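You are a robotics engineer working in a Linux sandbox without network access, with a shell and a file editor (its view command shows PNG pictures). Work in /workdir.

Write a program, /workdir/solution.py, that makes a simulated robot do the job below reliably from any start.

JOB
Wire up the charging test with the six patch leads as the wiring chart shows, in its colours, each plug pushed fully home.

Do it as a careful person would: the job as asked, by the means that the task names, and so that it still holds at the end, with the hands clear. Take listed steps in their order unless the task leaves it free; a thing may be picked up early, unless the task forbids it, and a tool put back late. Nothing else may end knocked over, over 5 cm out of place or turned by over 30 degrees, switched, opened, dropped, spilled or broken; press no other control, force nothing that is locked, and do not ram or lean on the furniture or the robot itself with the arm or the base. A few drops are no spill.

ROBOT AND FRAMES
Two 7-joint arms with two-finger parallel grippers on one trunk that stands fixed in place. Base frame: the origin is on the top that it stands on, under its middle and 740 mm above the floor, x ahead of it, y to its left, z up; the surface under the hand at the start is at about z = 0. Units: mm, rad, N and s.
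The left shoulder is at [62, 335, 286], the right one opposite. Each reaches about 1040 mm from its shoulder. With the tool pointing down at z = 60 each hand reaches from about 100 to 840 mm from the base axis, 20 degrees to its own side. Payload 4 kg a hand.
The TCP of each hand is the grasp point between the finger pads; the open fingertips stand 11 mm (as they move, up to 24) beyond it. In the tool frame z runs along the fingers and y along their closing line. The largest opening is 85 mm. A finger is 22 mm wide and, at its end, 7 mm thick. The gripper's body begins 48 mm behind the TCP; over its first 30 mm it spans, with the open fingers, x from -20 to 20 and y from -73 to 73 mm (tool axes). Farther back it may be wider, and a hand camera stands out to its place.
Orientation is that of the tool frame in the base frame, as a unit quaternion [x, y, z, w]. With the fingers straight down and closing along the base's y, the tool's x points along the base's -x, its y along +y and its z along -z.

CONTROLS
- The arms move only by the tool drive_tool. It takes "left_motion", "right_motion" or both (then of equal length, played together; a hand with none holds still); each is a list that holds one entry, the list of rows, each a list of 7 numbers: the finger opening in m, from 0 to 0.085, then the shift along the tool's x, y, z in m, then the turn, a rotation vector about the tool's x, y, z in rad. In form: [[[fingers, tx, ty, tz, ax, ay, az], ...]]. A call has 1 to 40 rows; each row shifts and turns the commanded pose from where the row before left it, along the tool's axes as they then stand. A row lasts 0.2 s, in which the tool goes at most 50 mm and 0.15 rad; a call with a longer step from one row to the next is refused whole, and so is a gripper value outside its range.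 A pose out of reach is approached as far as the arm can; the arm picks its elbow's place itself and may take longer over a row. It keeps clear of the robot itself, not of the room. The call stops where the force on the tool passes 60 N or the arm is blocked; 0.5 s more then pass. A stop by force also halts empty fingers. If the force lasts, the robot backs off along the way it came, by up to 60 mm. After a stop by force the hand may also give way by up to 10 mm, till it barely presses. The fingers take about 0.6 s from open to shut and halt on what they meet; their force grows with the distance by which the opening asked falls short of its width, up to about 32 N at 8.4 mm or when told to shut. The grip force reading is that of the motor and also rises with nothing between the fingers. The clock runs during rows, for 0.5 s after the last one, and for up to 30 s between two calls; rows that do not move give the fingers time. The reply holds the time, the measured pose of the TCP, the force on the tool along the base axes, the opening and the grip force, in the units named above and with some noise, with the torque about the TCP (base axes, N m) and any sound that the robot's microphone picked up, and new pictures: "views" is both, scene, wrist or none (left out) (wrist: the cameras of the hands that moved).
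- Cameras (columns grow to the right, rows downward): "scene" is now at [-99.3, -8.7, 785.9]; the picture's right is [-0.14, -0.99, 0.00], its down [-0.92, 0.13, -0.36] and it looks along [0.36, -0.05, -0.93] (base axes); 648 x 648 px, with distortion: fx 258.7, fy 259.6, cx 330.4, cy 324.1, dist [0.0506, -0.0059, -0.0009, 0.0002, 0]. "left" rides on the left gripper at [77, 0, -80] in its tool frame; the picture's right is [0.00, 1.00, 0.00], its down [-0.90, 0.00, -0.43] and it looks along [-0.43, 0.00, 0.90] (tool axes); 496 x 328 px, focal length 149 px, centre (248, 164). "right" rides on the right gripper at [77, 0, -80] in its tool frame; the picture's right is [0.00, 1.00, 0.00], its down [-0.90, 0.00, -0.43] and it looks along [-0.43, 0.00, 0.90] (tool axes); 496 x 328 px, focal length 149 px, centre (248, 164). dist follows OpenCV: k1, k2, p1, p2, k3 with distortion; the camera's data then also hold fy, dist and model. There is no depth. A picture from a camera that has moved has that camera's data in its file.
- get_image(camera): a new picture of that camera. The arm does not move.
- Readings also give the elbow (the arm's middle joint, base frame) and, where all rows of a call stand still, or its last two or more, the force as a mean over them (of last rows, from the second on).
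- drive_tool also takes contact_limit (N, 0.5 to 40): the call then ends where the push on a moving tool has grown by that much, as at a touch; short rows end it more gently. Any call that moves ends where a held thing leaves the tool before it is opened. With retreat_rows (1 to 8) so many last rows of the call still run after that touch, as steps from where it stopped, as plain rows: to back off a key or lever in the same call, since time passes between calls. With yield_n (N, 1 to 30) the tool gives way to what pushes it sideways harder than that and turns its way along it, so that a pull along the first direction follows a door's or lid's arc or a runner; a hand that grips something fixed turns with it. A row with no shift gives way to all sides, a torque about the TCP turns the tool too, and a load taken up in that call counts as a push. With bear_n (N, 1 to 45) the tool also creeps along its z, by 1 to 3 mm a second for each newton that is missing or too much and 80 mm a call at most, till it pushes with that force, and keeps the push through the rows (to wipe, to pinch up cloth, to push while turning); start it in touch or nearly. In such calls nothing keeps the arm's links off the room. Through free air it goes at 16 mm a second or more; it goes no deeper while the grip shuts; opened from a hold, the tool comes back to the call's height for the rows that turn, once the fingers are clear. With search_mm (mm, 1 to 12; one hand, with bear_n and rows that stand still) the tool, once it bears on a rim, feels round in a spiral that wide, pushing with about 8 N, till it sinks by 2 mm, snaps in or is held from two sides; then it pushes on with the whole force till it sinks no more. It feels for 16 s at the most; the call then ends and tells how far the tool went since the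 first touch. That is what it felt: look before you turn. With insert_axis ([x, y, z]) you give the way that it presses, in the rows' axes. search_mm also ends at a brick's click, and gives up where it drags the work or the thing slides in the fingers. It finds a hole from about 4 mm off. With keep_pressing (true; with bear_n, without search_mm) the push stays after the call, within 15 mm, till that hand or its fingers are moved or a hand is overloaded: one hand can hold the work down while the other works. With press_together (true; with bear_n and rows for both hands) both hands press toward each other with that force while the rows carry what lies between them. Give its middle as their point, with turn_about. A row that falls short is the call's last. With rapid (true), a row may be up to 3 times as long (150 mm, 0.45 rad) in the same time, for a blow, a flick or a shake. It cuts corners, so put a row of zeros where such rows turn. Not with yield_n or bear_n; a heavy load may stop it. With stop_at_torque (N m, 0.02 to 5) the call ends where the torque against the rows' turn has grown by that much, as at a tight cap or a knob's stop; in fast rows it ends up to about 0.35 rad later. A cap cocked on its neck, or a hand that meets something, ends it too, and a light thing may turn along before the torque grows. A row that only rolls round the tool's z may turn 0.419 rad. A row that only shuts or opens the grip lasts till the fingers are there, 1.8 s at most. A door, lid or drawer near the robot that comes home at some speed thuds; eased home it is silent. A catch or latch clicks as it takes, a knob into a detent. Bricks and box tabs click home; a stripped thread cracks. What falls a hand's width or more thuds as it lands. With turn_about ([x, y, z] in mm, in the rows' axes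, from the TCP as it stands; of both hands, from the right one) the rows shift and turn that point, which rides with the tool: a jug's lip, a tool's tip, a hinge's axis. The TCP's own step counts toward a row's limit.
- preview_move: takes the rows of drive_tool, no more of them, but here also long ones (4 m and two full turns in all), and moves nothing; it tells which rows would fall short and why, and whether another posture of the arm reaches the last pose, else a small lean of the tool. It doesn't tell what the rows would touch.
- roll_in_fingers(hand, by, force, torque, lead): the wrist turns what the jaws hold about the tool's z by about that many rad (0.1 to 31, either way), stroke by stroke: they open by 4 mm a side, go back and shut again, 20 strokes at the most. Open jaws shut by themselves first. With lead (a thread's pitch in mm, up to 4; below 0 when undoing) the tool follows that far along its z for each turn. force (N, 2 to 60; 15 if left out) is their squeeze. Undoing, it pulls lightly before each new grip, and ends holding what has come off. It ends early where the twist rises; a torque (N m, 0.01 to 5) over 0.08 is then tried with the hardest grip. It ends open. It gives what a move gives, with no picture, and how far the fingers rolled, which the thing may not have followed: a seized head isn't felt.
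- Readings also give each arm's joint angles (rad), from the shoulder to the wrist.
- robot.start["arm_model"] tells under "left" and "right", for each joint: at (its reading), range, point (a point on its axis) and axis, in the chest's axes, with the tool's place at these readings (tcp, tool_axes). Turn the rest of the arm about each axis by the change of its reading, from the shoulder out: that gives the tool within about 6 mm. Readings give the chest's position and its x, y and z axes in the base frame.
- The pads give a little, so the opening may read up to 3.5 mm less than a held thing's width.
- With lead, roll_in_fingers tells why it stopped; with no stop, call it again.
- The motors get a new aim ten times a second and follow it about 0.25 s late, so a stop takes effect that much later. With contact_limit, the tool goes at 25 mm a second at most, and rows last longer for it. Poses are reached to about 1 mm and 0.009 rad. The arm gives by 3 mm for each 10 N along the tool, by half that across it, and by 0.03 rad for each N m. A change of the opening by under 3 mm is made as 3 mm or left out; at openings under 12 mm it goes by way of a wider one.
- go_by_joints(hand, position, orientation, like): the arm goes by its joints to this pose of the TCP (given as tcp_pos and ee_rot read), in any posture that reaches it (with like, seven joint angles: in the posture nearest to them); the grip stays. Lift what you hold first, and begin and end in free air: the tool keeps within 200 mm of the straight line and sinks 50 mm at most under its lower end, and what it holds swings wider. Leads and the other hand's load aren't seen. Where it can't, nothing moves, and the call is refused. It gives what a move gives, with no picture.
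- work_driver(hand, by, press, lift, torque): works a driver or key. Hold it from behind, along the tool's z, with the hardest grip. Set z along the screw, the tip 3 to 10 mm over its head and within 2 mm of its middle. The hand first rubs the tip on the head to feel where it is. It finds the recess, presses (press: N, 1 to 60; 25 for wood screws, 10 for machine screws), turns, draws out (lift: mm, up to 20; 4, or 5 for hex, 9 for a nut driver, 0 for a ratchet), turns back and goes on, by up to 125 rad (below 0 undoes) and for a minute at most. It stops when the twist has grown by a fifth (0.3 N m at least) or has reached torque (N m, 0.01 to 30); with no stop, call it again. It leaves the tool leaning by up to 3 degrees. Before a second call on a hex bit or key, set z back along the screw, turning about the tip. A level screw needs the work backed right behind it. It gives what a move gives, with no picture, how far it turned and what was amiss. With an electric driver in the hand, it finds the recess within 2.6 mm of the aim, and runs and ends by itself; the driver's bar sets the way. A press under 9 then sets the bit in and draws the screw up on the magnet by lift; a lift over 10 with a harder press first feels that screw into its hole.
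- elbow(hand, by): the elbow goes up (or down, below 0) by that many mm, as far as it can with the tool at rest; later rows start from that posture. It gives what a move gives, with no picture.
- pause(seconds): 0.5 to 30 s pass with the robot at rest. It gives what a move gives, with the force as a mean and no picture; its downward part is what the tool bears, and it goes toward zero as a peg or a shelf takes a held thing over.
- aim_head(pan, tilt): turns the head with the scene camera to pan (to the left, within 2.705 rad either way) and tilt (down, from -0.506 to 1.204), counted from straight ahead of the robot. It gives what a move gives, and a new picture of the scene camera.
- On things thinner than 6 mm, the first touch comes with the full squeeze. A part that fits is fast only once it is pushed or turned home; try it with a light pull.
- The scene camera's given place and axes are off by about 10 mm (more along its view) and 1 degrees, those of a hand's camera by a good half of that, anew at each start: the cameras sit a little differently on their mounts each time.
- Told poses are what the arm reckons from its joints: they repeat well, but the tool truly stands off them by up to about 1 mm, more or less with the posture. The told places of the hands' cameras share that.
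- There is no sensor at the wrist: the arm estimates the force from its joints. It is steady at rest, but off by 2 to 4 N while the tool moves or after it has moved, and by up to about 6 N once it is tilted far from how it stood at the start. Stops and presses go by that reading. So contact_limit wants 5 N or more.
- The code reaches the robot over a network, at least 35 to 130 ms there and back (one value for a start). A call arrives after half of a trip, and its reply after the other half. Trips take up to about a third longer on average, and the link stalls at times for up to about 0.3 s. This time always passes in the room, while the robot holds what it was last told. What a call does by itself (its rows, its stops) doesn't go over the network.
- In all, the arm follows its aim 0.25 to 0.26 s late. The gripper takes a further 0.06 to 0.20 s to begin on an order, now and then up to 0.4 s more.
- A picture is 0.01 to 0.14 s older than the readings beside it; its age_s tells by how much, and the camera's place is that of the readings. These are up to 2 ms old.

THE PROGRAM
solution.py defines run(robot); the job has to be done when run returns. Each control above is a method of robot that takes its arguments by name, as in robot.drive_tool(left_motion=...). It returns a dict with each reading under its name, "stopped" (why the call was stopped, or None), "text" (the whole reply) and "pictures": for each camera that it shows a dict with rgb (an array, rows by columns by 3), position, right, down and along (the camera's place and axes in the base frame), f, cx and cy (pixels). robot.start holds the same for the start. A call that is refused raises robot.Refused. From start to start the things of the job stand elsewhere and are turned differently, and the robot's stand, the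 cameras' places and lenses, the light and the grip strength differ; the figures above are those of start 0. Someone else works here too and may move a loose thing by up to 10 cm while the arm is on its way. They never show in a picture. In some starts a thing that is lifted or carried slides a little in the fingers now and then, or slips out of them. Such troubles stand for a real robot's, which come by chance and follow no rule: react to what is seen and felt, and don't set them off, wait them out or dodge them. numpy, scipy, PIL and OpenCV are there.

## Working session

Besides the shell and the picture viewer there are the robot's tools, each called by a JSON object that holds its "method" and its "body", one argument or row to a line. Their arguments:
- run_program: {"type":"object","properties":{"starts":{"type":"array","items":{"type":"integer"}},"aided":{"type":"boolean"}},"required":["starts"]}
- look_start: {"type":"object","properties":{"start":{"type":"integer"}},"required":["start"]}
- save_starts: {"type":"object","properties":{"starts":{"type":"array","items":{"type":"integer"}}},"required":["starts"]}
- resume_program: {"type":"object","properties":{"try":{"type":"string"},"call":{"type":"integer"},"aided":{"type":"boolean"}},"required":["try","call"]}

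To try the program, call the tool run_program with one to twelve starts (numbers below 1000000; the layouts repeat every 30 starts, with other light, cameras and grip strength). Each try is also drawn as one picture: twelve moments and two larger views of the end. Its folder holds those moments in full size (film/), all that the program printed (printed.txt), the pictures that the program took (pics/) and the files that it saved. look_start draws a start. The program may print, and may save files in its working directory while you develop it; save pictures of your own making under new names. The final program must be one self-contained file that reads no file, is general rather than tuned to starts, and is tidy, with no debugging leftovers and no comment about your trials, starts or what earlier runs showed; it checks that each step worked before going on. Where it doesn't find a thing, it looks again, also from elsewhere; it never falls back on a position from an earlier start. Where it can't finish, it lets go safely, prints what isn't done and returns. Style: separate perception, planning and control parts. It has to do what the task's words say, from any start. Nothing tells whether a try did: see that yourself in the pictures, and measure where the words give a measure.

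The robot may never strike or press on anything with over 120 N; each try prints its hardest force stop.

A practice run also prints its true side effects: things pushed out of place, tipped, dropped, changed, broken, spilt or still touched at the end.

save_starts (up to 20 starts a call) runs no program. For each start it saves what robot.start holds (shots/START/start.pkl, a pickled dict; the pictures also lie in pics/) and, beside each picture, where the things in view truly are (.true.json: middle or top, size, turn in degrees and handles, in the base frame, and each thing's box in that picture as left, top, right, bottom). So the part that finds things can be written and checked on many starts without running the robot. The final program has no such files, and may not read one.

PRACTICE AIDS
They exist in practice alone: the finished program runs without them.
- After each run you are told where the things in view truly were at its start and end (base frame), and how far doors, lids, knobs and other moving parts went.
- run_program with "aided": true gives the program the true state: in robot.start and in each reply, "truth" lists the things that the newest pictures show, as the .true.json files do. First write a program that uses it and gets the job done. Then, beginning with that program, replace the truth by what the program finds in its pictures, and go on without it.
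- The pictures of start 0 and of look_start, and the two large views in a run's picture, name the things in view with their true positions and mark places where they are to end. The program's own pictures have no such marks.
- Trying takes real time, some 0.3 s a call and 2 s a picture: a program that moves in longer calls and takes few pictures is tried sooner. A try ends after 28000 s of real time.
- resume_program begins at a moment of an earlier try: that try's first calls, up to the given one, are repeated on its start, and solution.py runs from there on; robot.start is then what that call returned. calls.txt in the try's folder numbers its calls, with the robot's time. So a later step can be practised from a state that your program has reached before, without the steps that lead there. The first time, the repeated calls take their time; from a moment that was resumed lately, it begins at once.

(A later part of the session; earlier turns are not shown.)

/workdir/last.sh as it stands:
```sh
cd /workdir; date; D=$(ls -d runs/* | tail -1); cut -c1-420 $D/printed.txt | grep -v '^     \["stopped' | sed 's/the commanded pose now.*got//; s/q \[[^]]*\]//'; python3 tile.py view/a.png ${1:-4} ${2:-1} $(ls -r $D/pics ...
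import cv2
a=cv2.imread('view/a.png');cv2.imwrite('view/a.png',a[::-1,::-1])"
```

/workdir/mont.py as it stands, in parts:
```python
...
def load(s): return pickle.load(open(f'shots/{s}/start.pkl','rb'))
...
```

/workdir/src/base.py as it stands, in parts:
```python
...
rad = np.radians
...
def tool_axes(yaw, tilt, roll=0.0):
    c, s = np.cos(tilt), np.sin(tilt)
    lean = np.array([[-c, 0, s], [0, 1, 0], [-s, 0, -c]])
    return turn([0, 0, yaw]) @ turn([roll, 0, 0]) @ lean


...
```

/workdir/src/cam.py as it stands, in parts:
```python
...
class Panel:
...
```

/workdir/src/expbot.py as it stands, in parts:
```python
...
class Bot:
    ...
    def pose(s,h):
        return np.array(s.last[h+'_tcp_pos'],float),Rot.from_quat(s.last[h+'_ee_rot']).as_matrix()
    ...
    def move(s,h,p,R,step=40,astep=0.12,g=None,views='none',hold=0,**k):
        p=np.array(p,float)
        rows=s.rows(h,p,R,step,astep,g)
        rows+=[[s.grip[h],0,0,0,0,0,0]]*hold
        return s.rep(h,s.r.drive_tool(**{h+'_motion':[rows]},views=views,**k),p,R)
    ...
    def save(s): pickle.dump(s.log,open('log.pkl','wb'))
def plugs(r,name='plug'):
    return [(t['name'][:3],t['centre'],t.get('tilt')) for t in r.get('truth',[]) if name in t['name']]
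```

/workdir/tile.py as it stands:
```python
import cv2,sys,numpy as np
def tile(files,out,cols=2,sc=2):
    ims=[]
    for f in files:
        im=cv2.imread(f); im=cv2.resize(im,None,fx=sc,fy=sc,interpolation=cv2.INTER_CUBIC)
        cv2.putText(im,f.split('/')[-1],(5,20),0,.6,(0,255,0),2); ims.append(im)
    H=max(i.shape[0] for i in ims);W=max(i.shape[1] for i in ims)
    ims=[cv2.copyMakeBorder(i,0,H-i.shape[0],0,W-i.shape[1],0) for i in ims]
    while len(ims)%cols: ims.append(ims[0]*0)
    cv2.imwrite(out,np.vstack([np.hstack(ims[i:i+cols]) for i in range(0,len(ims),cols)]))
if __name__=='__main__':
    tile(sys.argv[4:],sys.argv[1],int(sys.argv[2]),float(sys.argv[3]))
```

```bash
bash /workdir/last.sh | grep -v ' left t'
```

```text
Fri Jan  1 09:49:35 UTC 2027
      second-first [ 69. -41. -81.] tilts 90 81 [[354.0, -150.0, 12.0], [297.0, -114.0, 89.0], [264.0, -213.0, 56.0], [289.0, -227.0, 35.0]]
      second-first [  86.  -34. -165.] tilts 90 62 [[350.0, -138.0, 28.0], [278.0, -115.0, 179.0], [260.0, -194.0, 110.0], [279.0, -196.0, 78.0]]
      second-first [   9.  -32. -164.] tilts 90 63 [[266.0, -101.0, 179.0], [183.0, -95.0, 111.0], [183.0, -105.0, 89.0], [278.0, -131.0, 28.0]]
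      second-first [  7. -32. -92.] tilts 90 83 [[264.0, -100.0, 99.0], [165.0, -95.0, 54.0], [164.0, -114.0, 34.0], [271.0, -130.0, 11.0]]
      second-first [  5. -28. -42.] tilts 90 90 [[265.0, -100.0, 48.0], [161.0, -98.0, 17.0], [163.0, -126.0, 4.0], [270.0, -130.0, 6.0]]
      second-first [  5. -26.  -9.] tilts 90 90 [[270.0, -128.0, 6.0], [265.0, -100.0, 15.0], [160.0, -100.0, 2.0], [163.0, -134.0, 2.0]]
      second-first [  5. -75.  -8.] tilts 90 90 [[270.0, -122.0, 6.0], [265.0, -50.0, 14.0], [162.0, -69.0, 2.0], [167.0, -108.0, 2.0]]
      second-first [   6. -122.   -8.] tilts 90 90 [[273.0, -113.0, 6.0], [265.0, 0.0, 14.0], [173.0, -36.0, 2.0], [174.0, -80.0, 2.0]]
      second-first [   9. -157.   -9.] tilts 90 90 [[280.0, -79.0, 6.0], [265.0, 60.0, 15.0], [179.0, 15.0, 2.0], [190.0, -28.0, 2.0]]
      second-first [ -16. -120.  -43.] tilts 90 90 [[265.0, 60.0, 49.0], [166.0, 48.0, 14.0], [165.0, 10.0, 2.0], [254.0, -44.0, 6.0]]
      second-first [-102. -118.  -44.] tilts 91 90 [[356.0, 59.0, 49.0], [256.0, 90.0, 17.0], [235.0, 60.0, 3.0], [272.0, -33.0, 6.0]]
      second-first [ -12. -119.  -43.] tilts 90 90 [[264.0, 62.0, 49.0], [166.0, 51.0, 14.0], [168.0, 13.0, 2.0], [257.0, -40.0, 6.0]]
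      second-first [-15.  -2. -43.] tilts 90 90 [[264.0, -61.0, 49.0], [168.0, 5.0, 33.0], [162.0, -1.0, 16.0], [264.0, -61.0, 49.0]]
      second-first [ -14. -117.  -44.] tilts 91 90 [[265.0, 60.0, 50.0], [167.0, 48.0, 15.0], [165.0, 10.0, 3.0], [255.0, -43.0, 6.0]]
      second-first [ -15. -124.  -45.] tilts 90 90 [[265.0, 69.0, 51.0], [166.0, 54.0, 19.0], [168.0, 18.0, 3.0], [255.0, -39.0, 6.0]]
```

View /workdir/view/a.png

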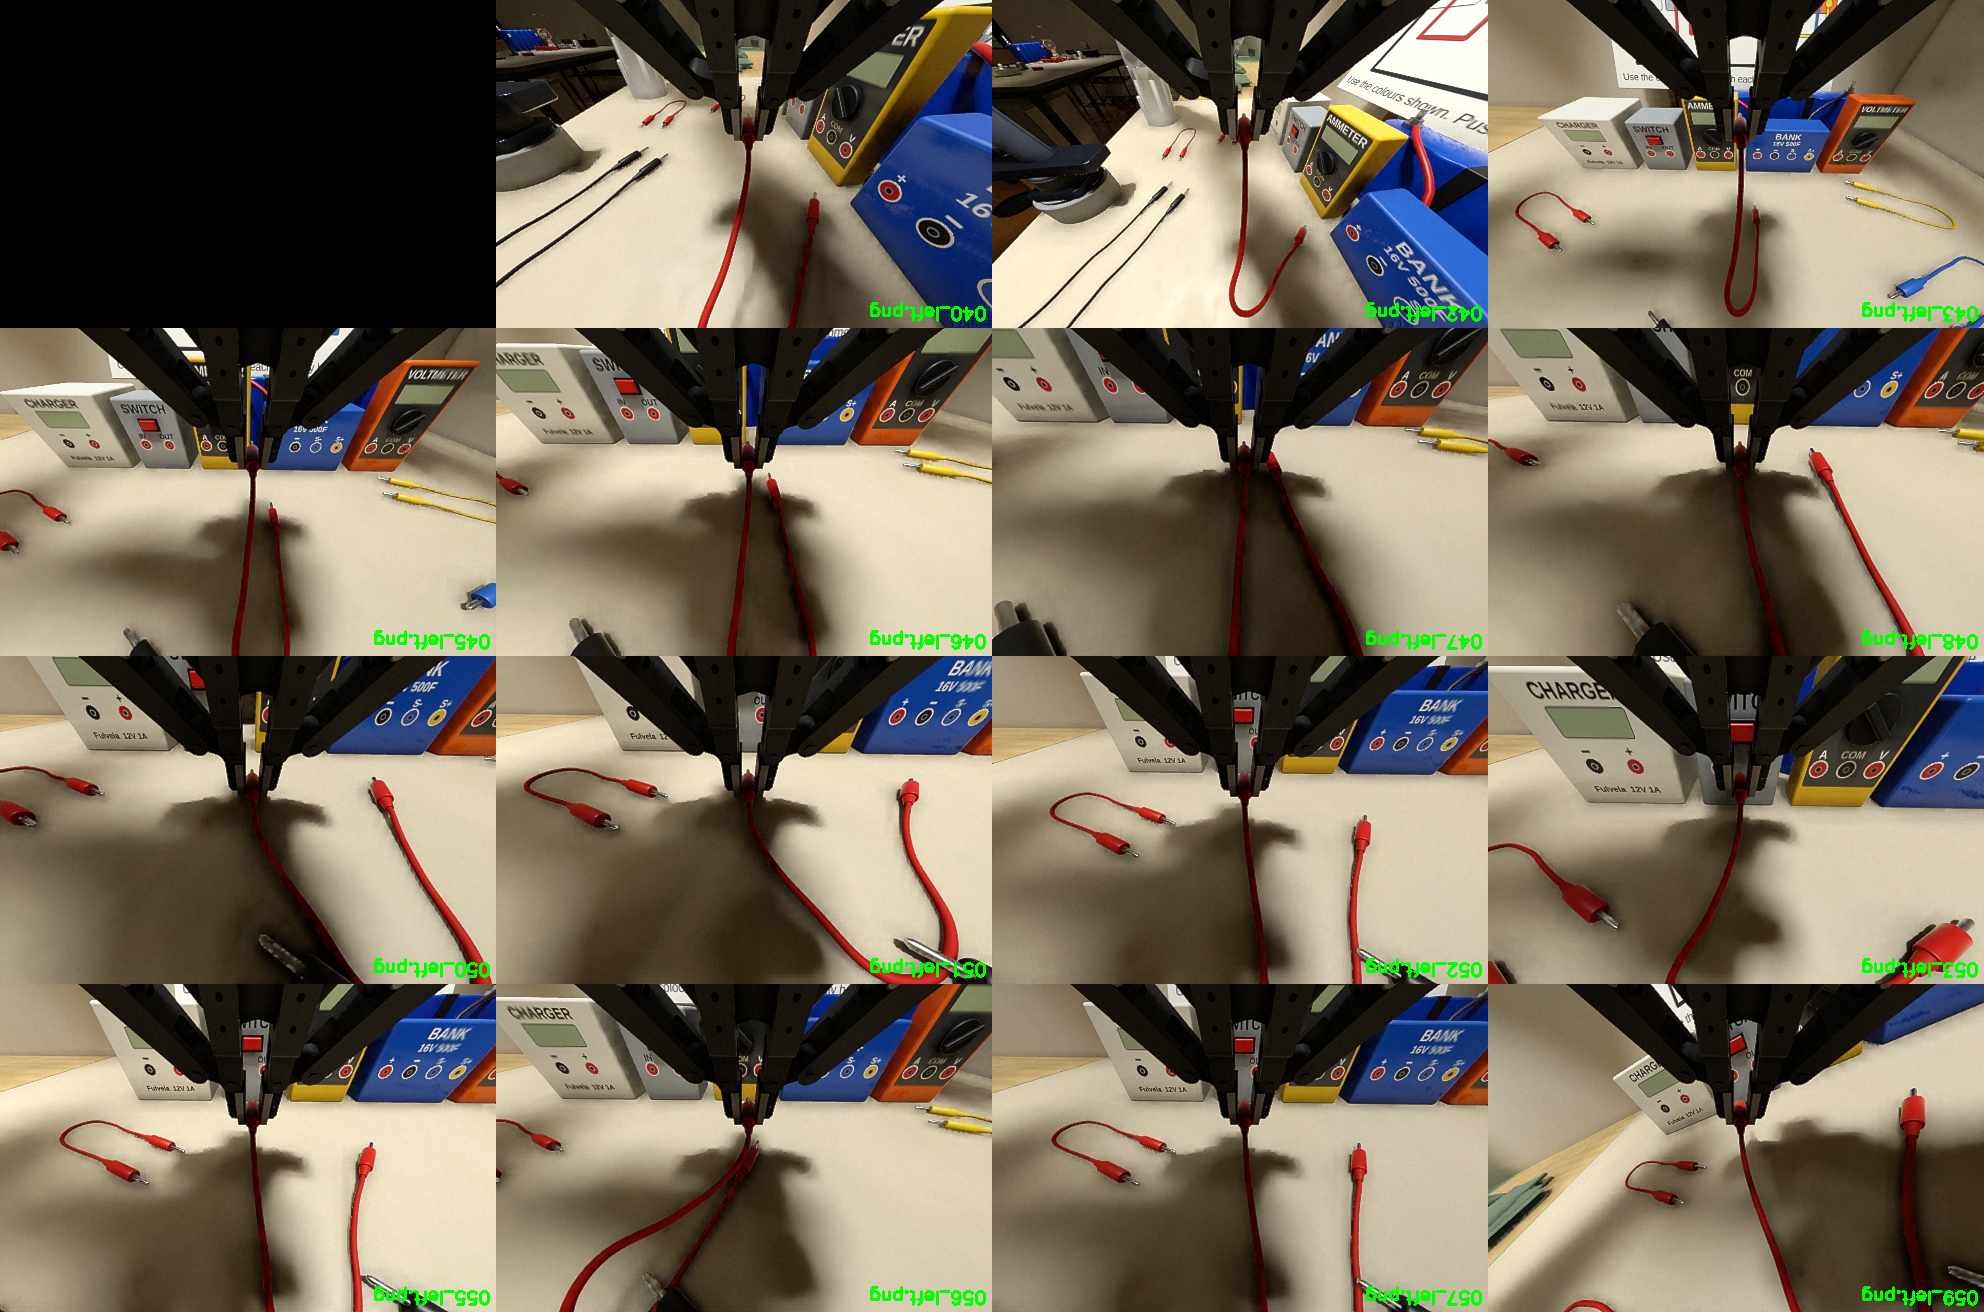

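```bash
cd /workdir; cat > exp2.py <<'E'
def run(robot):
    b=Bot(robot)
    panel=Panel(417.333,215.051,0.002,49.841)
    h='left';t=rad(22)
    grip=np.array([-32.86,0.34,35.82])
    def trial(sock,dy,dz,pitch=0,yaw=0,depth=10,lim=5):
        R=tool_axes(rad(yaw),t+rad(pitch))
        s=panel.sockets[sock]+[0,dy,dz]
        b.move(h,s-panel.inward*5-R@grip,R,step=10)
        b.move(h,s-panel.inward*5-R@grip,R,step=10)
        r=b.move(h,s+panel.inward*depth-R@grip,R,step=1,contact_limit=lim,views='wrist')
        p,Q=b.pose(h);tip=p+Q@grip-panel.sockets[sock]
        print('      TRIAL',sock,dy,dz,pitch,yaw,'tip',tip,'stop',bool(r['stopped']),r['left_ft_force'],r['left_gripper_width'],plugs(r)[4],'snap' in r['text'])
        b.move(h,s-panel.inward*8-R@grip,R,step=4)
    for dy,dz in ((0,1),(0,-1),(1.2,0),(0,2),(0,-2),(-2,0),(0,3),(0,-3),(3,0)): trial(7,dy,dz)
    trial(7,0,0,5);trial(7,0,0,-5);trial(7,0,0,0,5)
    trial(5,0,0,depth=30,lim=20)
    b.save()
E
cat src/base.py src/cam.py src/expbot.py exp2.py > solution.py
```

```text
(no output)
```

{"method": "resume_program", "body": {
  "try": "runs/006_start0",
  "call": 31,
  "aided": true
}}

```text
start 0: the program ran to its end; ended at 156 s after 52 calls; force stops 0; side effects: rig red3 lead a is still touched; picture: runs/009_start0/film.png
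truly, at the start (base frame, mm): red patch lead middle [150.0, 208.0, 3.0]; red banana plug middle [113.0, 125.0, 6.0], turned 8.0 degrees; red banana plug middle [157.0, 117.0, 6.0], turned 156.0 degrees; red patch lead middle [314.0, 248.0, 3.0]; red banana plug middle [258.0, 177.0, 6.0], turned -7.0 degrees; red banana plug middle [298.0, 159.0, 6.0], turned 141.0 degrees; red patch lead middle [329.0, -221.0, 3.0]; red banana plug middle [319.0, -130.0, 6.0], turned 33.0 degrees; red banana plug middle [362.0, -136.0, 6.0], turned 142.0 degrees; black patch lead middle [64.0, -157.0, 2.0]; black banana plug middle [133.0, -4.0, 6.0], turned -25.0 degrees; black banana plug middle [170.0, -27.0, 6.0], turned -26.0 degrees; yellow patch lead middle [326.0, -430.0, 3.0]; yellow banana plug middle [339.0, -340.0, 6.0], turned 134.0 degrees; yellow banana plug middle [380.0, -357.0, 6.0], turned 12.0 degrees; blue patch lead middle [217.0, -407.0, 3.0]
truly, at the end (base frame, mm): red patch lead middle [150.0, 208.0, 3.0]; red banana plug middle [113.0, 125.0, 6.0], turned 8.0 degrees; red banana plug middle [157.0, 117.0, 6.0], turned 156.0 degrees; red patch lead middle [314.0, 248.0, 3.0]; red banana plug middle [258.0, 177.0, 6.0], turned -7.0 degrees; red banana plug middle [298.0, 159.0, 6.0], turned 141.0 degrees; red patch lead middle [298.0, -84.0, 18.0]; red banana plug middle [379.0, -52.0, 55.0], turned -2.0 degrees; red banana plug middle [387.0, -137.0, 6.0], turned 73.0 degrees; black patch lead middle [64.0, -157.0, 2.0]; black banana plug middle [133.0, -4.0, 6.0], turned -25.0 degrees; black banana plug middle [170.0, -27.0, 6.0], turned -26.0 degrees; yellow patch lead middle [326.0, -430.0, 3.0]; yellow banana plug middle [339.0, -340.0, 6.0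], turned 134.0 degrees; yellow banana plug middle [380.0, -357.0, 6.0], turned 12.0 degrees; blue patch lead middle [217.0, -407.0, 3.0]
force on the tool changed by as much as was asked; the commanded pose now lies on the row's line, as far along as the tool got"]
      TRIAL 7 0 0 -5 0 tip [ 0.71 -0.32 -0.66] stop True [-0.7, -1.4, 0.1] 12.0 ('red', [388.0, -142.0, 56.0], 88) False
44 left t 140.9 at [ 367.8 -141.1   74.7] err [-0.3  0.2  0.2] 0.009 None q [ 0.85  0.84 -0.49  1.55  0.86  0.9   1.39] F [-0.8, -1.2, -0.1] g 12.0 31.9
45 left t 141.9 at [ 369.7 -144.8   69.9] err [ 0.3  0.3 -0.8] 0.0051 None q [ 0.95  0.84 -0.4   1.55  0.91  0.91  1.21] F [-0.1, 0.3, -0.2] g 12.0 31.5
46 left t 142.7 at [ 369.7 -145.1   71.3] err [0.3 0.  0.6] 0.001 None q [ 0.95  0.84 -0.41  1.55  0.91  0.91  1.22] F [0.5, -0.1, 0.1] g 12.0 31.8
47 left t 145.1 at [ 375.3 -146.    70.8] err [-9.1 -0.9  0.1] 0.0031 stopped in row 9 (left hand): the force on the tool changed by as much as was asked; the commanded pose now lies on the row's line, as far along as the tool got q [ 0.94  0.85 -0.41  1.54  0.91  0.91  1.23] F [-2.3, -1.3, 1.2] g 12.0 31.6
     ["stopped in row 9 (left hand): the force on the tool changed by as much as was asked; the commanded pose now lies on the row's line, as far along as the tool got"]
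      TRIAL 7 0 0 0 5 tip [ 1.01 -0.89  0.19] stop True [-2.3, -1.3, 1.2] 12.0 ('red', [388.0, -145.0, 54.0], 94) False
48 left t 146.3 at [ 366.8 -144.7   71.6] err [0.4 0.4 0.9] 0.0106 None q [ 0.95  0.84 -0.41  1.56  0.9   0.9   1.22] F [-1.0, -0.6, 0.9] g 12.0 31.8
49 left t 148.9 at [368.8 -52.1  70.9] err [-0.2  0.2  0.2] 0.0091 None q [ 0.85  0.7  -0.38  1.89  1.03  0.7   1.17] F [0.0, -1.1, 0.6] g 12.0 31.2
50 left t 149.8 at [368.3 -52.4  70.5] err [-0.7 -0.1 -0.2] 0.0064 None q [ 0.85  0.69 -0.37  1.9   1.05  0.68  1.15] F [-0.2, -0.6, 0.8] g 12.0 31.9
51 left t 154.4 at [375.2 -53.3  69.8] err [-28.8  -1.1  -0.9] 0.0101 stopped in row 20 (left hand): the force on the tool changed by as much as was asked; the commanded pose now lies on the row's line, as far along as the tool got q [ 0.83  0.7  -0.38  1.89  1.04  0.69  1.19] F [-1.3, -0.6, -0.3] g 12.0 31.7
     ["stopped in row 20 (left hand): the force on the tool changed by as much as was asked; the commanded pose now lies on the row's line, as far along as the tool got"]
      TRIAL 5 0 0 0 0 tip [ 1.18 -1.4  -1.02] stop True [-1.3, -0.6, -0.3] 12.0 ('red', [388.0, -54.0, 53.0], 94) False
52 left t 155.7 at [366.5 -51.9  71.8] err [0.5 0.4 1.1] 0.0085 None q [ 0.85  0.69 -0.37  1.91  1.04  0.69  1.14] F [-0.1, 0.0, 0.6] g 12.0 31.6
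```

```bash
bash /workdir/last.sh | grep  'TRIAL\|UTC'
```

```text
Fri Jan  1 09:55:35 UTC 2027
      TRIAL 7 0 1 0 0 tip [ 9.32 -0.06  0.81] stop False [-3.5, 1.5, 0.8] 12.0 ('red', [396.0, -141.0, 51.0], 89) False
      TRIAL 7 0 -1 0 0 tip [ 1.65 -0.03 -0.53] stop True [-1.8, 0.3, 0.6] 12.0 ('red', [389.0, -141.0, 49.0], 89) False
      TRIAL 7 1.2 0 0 0 tip [8.62 0.27 0.51] stop False [-3.1, -2.5, 1.4] 12.0 ('red', [396.0, -141.0, 50.0], 89) False
      TRIAL 7 0 2 0 0 tip [1.8  0.37 1.08] stop True [-2.2, -0.4, 0.1] 12.0 ('red', [389.0, -141.0, 51.0], 90) False
      TRIAL 7 0 -2 0 0 tip [ 0.98 -0.07 -2.38] stop True [-1.4, -0.3, 0.0] 12.0 ('red', [388.0, -141.0, 48.0], 90) False
      TRIAL 7 -2 0 0 0 tip [ 0.91 -2.27 -0.42] stop True [-2.0, 0.4, 0.0] 12.0 ('red', [388.0, -143.0, 53.0], 93) False
      TRIAL 7 0 3 0 0 tip [ 1.29 -1.01  3.17] stop True [-1.8, 0.5, 1.4] 12.0 ('red', [388.0, -142.0, 57.0], 94) False
      TRIAL 7 0 -3 0 0 tip [ 2.26  0.11 -4.8 ] stop True [-1.8, 0.7, -1.0] 12.0 ('red', [389.0, -141.0, 49.0], 93) False
      TRIAL 7 3 0 0 0 tip [ 0.96  3.01 -1.3 ] stop True [-1.8, -0.3, -0.4] 12.0 ('red', [388.0, -138.0, 53.0], 93) False
      TRIAL 7 0 0 5 0 tip [ 1.58 -0.39 -0.37] stop True [-1.4, -0.6, 0.7] 12.0 ('red', [388.0, -142.0, 51.0], 98) False
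      TRIAL 7 0 0 -5 0 tip [ 0.71 -0.32 -0.66] stop True [-0.7, -1.4, 0.1] 12.0 ('red', [388.0, -142.0, 56.0], 88) False
      TRIAL 7 0 0 0 5 tip [ 1.01 -0.89  0.19] stop True [-2.3, -1.3, 1.2] 12.0 ('red', [388.0, -145.0, 54.0], 94) False
      TRIAL 5 0 0 0 0 tip [ 1.18 -1.4  -1.02] stop True [-1.3, -0.6, -0.3] 12.0 ('red', [388.0, -54.0, 53.0], 94) False
```

```bash
cd /workdir; cat > t5.py <<'E'
exec(open('src/base.py').read()+open('src/cam.py').read())
import pickle
v,mounts,S=pickle.load(open('runs/005_start0/cal.pkl','rb'))
panel=Panel(*v)
L=pickle.load(open('runs/006_start0/log.pkl','rb'))+pickle.load(open('runs/009_start0/log.pkl','rb'))
ims=[]
for r in L:
    if 'left' in r.get('pictures',{}):
        p=r['pictures']['left'];im=p['rgb'][165:245,222:272][::-1,::-1]
        im=(255*(im/255.)**.55).astype(np.uint8)
        ims.append(cv2.resize(im,None,fx=6,fy=6,interpolation=cv2.INTER_CUBIC))
ims=ims[2:20]
cv2.imwrite('view/a.png',np.vstack([np.hstack(ims[i:i+6]) for i in (0,6,12)])[:,:,::-1])
E
python3 t5.py
```

```text
(no output)
```

View /workdir/view/a.png

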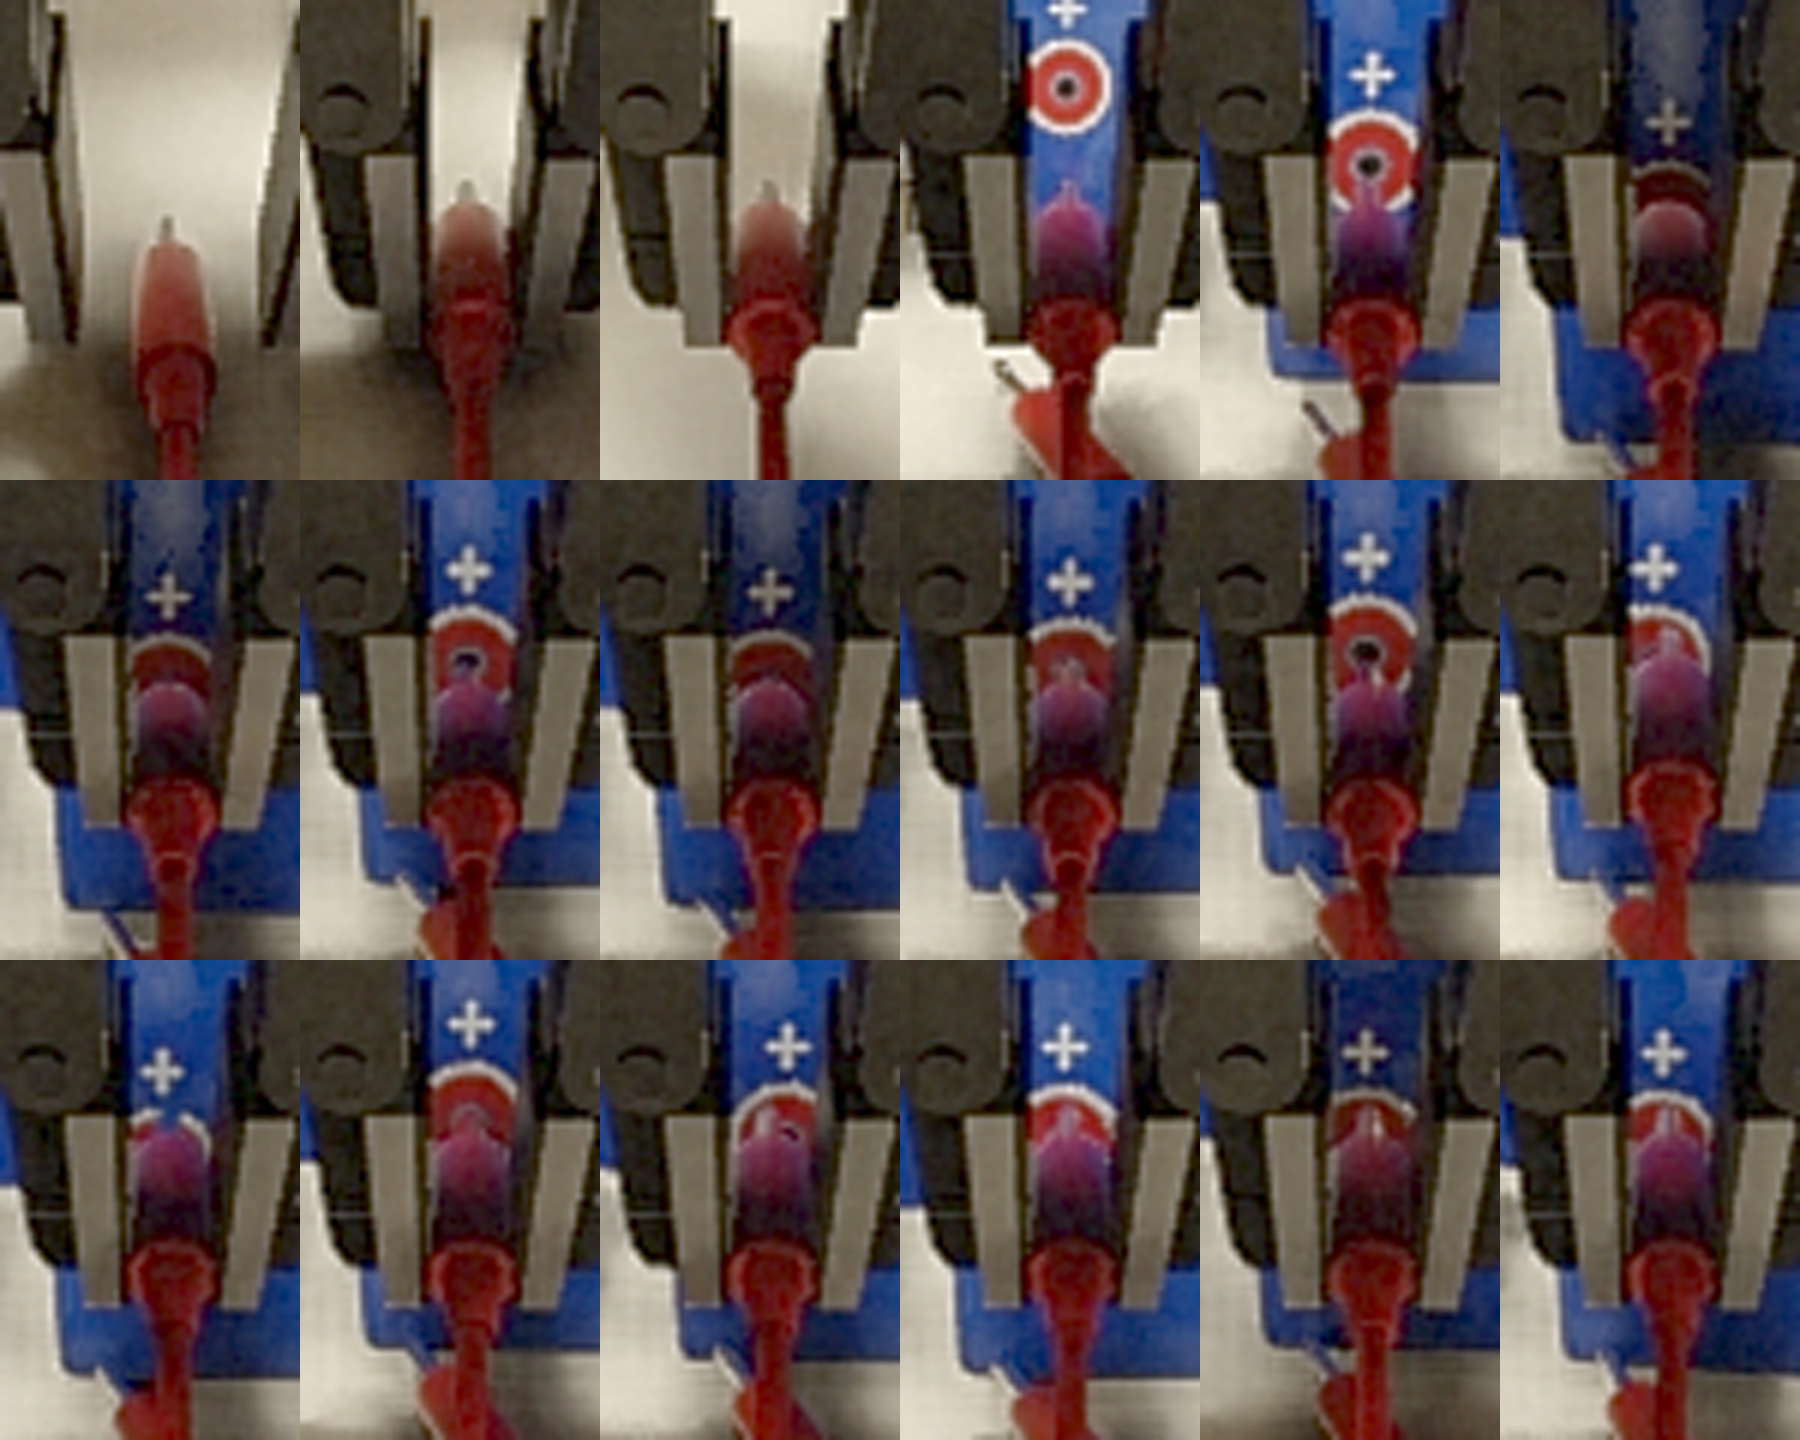

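```bash
cd /workdir; ls; ls src runs view | head -80; cat src/base.py src/cam.py
```

```text
dev.py
exp1.py
exp2.py
last.sh
mont.py
pics
runs
shots
solution.py
src
start0
t1.py
t2.py
t3.py
t4.py
t5.py
tile.py
view
runs:
002_start1
004_start0
005_start0
006_start0
007_start0
008_start0
009_start0

src:
base.py
cam.py
expbot.py

view:
a.png
m0.png
m1.png
m2.png
m3.png
m4.png
import numpy as np
import cv2
from scipy.optimize import least_squares
from scipy.spatial.transform import Rotation as Rot

rad = np.radians
UP = np.array([0.0, 0.0, 1.0])
HANDS = ('left', 'right')


def unit(v):
    v = np.asarray(v, float)
    return v / np.linalg.norm(v, axis=-1, keepdims=True)


def wrap(a):
    return (a + np.pi) % (2 * np.pi) - np.pi


def heading(yaw):
    return np.array([np.cos(yaw), np.sin(yaw), 0.0])


def turn(rotvec):
    return cv2.Rodrigues(np.asarray(rotvec, float))[0]


def turn_between(R0, R1):
    return Rot.from_matrix(R0.T @ R1).as_rotvec()


def tool_axes(yaw, tilt, roll=0.0):
    c, s = np.cos(tilt), np.sin(tilt)
    lean = np.array([[-c, 0, s], [0, 1, 0], [-s, 0, -c]])
    return turn([0, 0, yaw]) @ turn([roll, 0, 0]) @ lean


class Arm:
    def __init__(self, model, chest, chest_axes):
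        A = np.array(chest_axes, float).T
        self.at = np.array(model['at'])
        self.low, self.high = np.array(model['range']).T
        self.points = np.array(model['point']) @ A.T + chest
        self.axes = unit(model['axis']) @ A.T
        self.tcp = A @ model['tcp'] + chest
        self.tool = A @ np.array(model['tool_axes']).T

    def fk(self, q):
        R, t = np.eye(3), np.zeros(3)
        pts, axs = [], []
        for p, a, d in zip(self.points, self.axes, q - self.at):
            pts.append(R @ p + t); axs.append(R @ a)
            S = turn(a * d)
            t = t + R @ (p - S @ p)
            R = R @ S
        return R @ self.tcp + t, R @ self.tool, np.array(pts), np.array(axs)


class View:
    """A picture with its camera, corrected by a mount error (shift and turn in the camera's axes)."""

    def __init__(self, picture, mount=np.zeros(6), hand=None):
        self.picture, self.hand = picture, hand
        self.rgb = picture['rgb']
        self.focal = np.array([picture['f'], picture.get('fy', picture['f'])])
        self.centre = np.array([picture['cx'], picture['cy']])
        self.dist = picture.get('dist')
        told = np.stack([picture['right'], picture['down'], picture['along']], 1)
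        self.position = picture['position'] + told @ mount[:3]
        self.axes = told @ turn(mount[3:])

    def project(self, points):
        c = (np.asarray(points, float) - self.position) @ self.axes
        xy = c[..., :2] / np.maximum(c[..., 2:], 1e-3)
        if self.dist is not None:
            k1, k2, p1, p2, k3 = self.dist
            x, y = np.clip(xy[..., 0], -2, 2), np.clip(xy[..., 1], -2, 2)
            r2 = x * x + y * y
            gain = 1 + r2 * (k1 + r2 * (k2 + r2 * k3))
            xy = np.stack([x * gain + 2 * p1 * x * y + p2 * (r2 + 2 * x * x),
                           y * gain + p1 * (r2 + 2 * y * y) + 2 * p2 * x * y], -1)
        return xy * self.focal + self.centre - 0.5

    def sample(self, points, image=None, smooth=cv2.INTER_LINEAR):
        px = np.clip(self.project(points), -10, 5000).astype(np.float32)
        return cv2.remap(self.rgb if image is None else image, px[..., 0], px[..., 1], smooth)


def grid(origin, across, down, columns, rows):
    return origin + np.arange(columns)[None, :, None] * across + np.arange(rows)[:, None, None] * down


SOCKET_U = np.array([0, 44, 134, 174, 238, 267, 296, 356, 392, 428, 464, 524, 553, 582.0])


class Panel:
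    def __init__(self, x, y, yaw, height):
        self.values = np.array([x, y, yaw, height])
        self.origin = np.array([x, y, 0.0])
        self.yaw, self.height = yaw, height
        self.inward = heading(yaw)
        self.along = heading(yaw - np.pi / 2)
        self.sockets = self.at(SOCKET_U, 0, height)

    def at(self, u, out, z):
        u, out, z = (np.asarray(v, float)[..., None] for v in (u, out, z))
        return self.origin + u * self.along - out * self.inward + z * UP


def ring_score(image, per_mm):
    n = int(10 * per_mm)
    r = np.hypot(*np.mgrid[-n:n + 1, -n:n + 1]) / per_mm
    g = image.astype(np.float32)
    disc = (r < 10).astype(np.float32)
    mean = cv2.filter2D(g, -1, disc / disc.sum())
    spread = (cv2.filter2D(g * g, -1, disc / disc.sum()) - mean * mean).sum(2)
    explained = 0
    for inner in range(10):
        ring = ((r >= inner) & (r < inner + 1)).astype(np.float32)
        ring_mean = cv2.filter2D(g, -1, ring / ring.sum())
        explained = explained + ring.sum() / disc.sum() * ((ring_mean - mean) ** 2).sum(2)
    return explained / (spread + 100)


def peak_offset(a, b, c):
    return 0.5 * (a - c) / min(a - 2 * b + c, -1e-9)


def find_sockets(view, panel, slack):
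    per_mm, margin = 2, slack + 12
    corner = panel.at(-margin, 0, panel.height + margin)
    points = grid(corner, panel.along / per_mm, -UP / per_mm, int((SOCKET_U[-1] + 2 * margin) * per_mm), int(2 * margin * per_mm))
    score = ring_score(view.sample(points, smooth=cv2.INTER_CUBIC), per_mm)
    peaks = (score == cv2.dilate(score, np.ones((21, 21)))) & (score > 0.68)
    peaks[[0, -1]] = peaks[:, [0, -1]] = False
    found = {}
    for row, col in zip(*np.nonzero(peaks)):
        point = (points[row, col] + panel.along * peak_offset(*score[row, col - 1:col + 2]) / per_mm
                 - UP * peak_offset(*score[row - 1:row + 2, col]) / per_mm)
        away = np.linalg.norm(panel.sockets - point, axis=1)
        if away.min() < slack:
            found[int(away.argmin())] = view.project(point)
    return found


def adjust(panel, sightings):
    def misfit(x):
        p = Panel(*x[:4])
        mounts = dict(zip(HANDS, x[4:16].reshape(2, 6)))
        out = [(x[4:16].reshape(2, 6) / [5, 5, 7, .01, .01, .01]).ravel()]
        for (hand, picture, found), slip in zip(sightings, x[16:].reshape(-1, 6)):
            view = View(picture, mounts[hand] + slip * [.3, .3, .3, .0007, .0007, .0007])
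            out += [((view.project(p.sockets[list(found)]) - list(found.values())) / 0.15).ravel(), slip]
        return np.concatenate(out)
    fit = least_squares(misfit, np.r_[panel.values, np.zeros(12 + 6 * len(sightings))], loss='soft_l1', x_scale='jac')
    return Panel(*fit.x[:4]), dict(zip(HANDS, fit.x[4:16].reshape(2, 6))), fit
```

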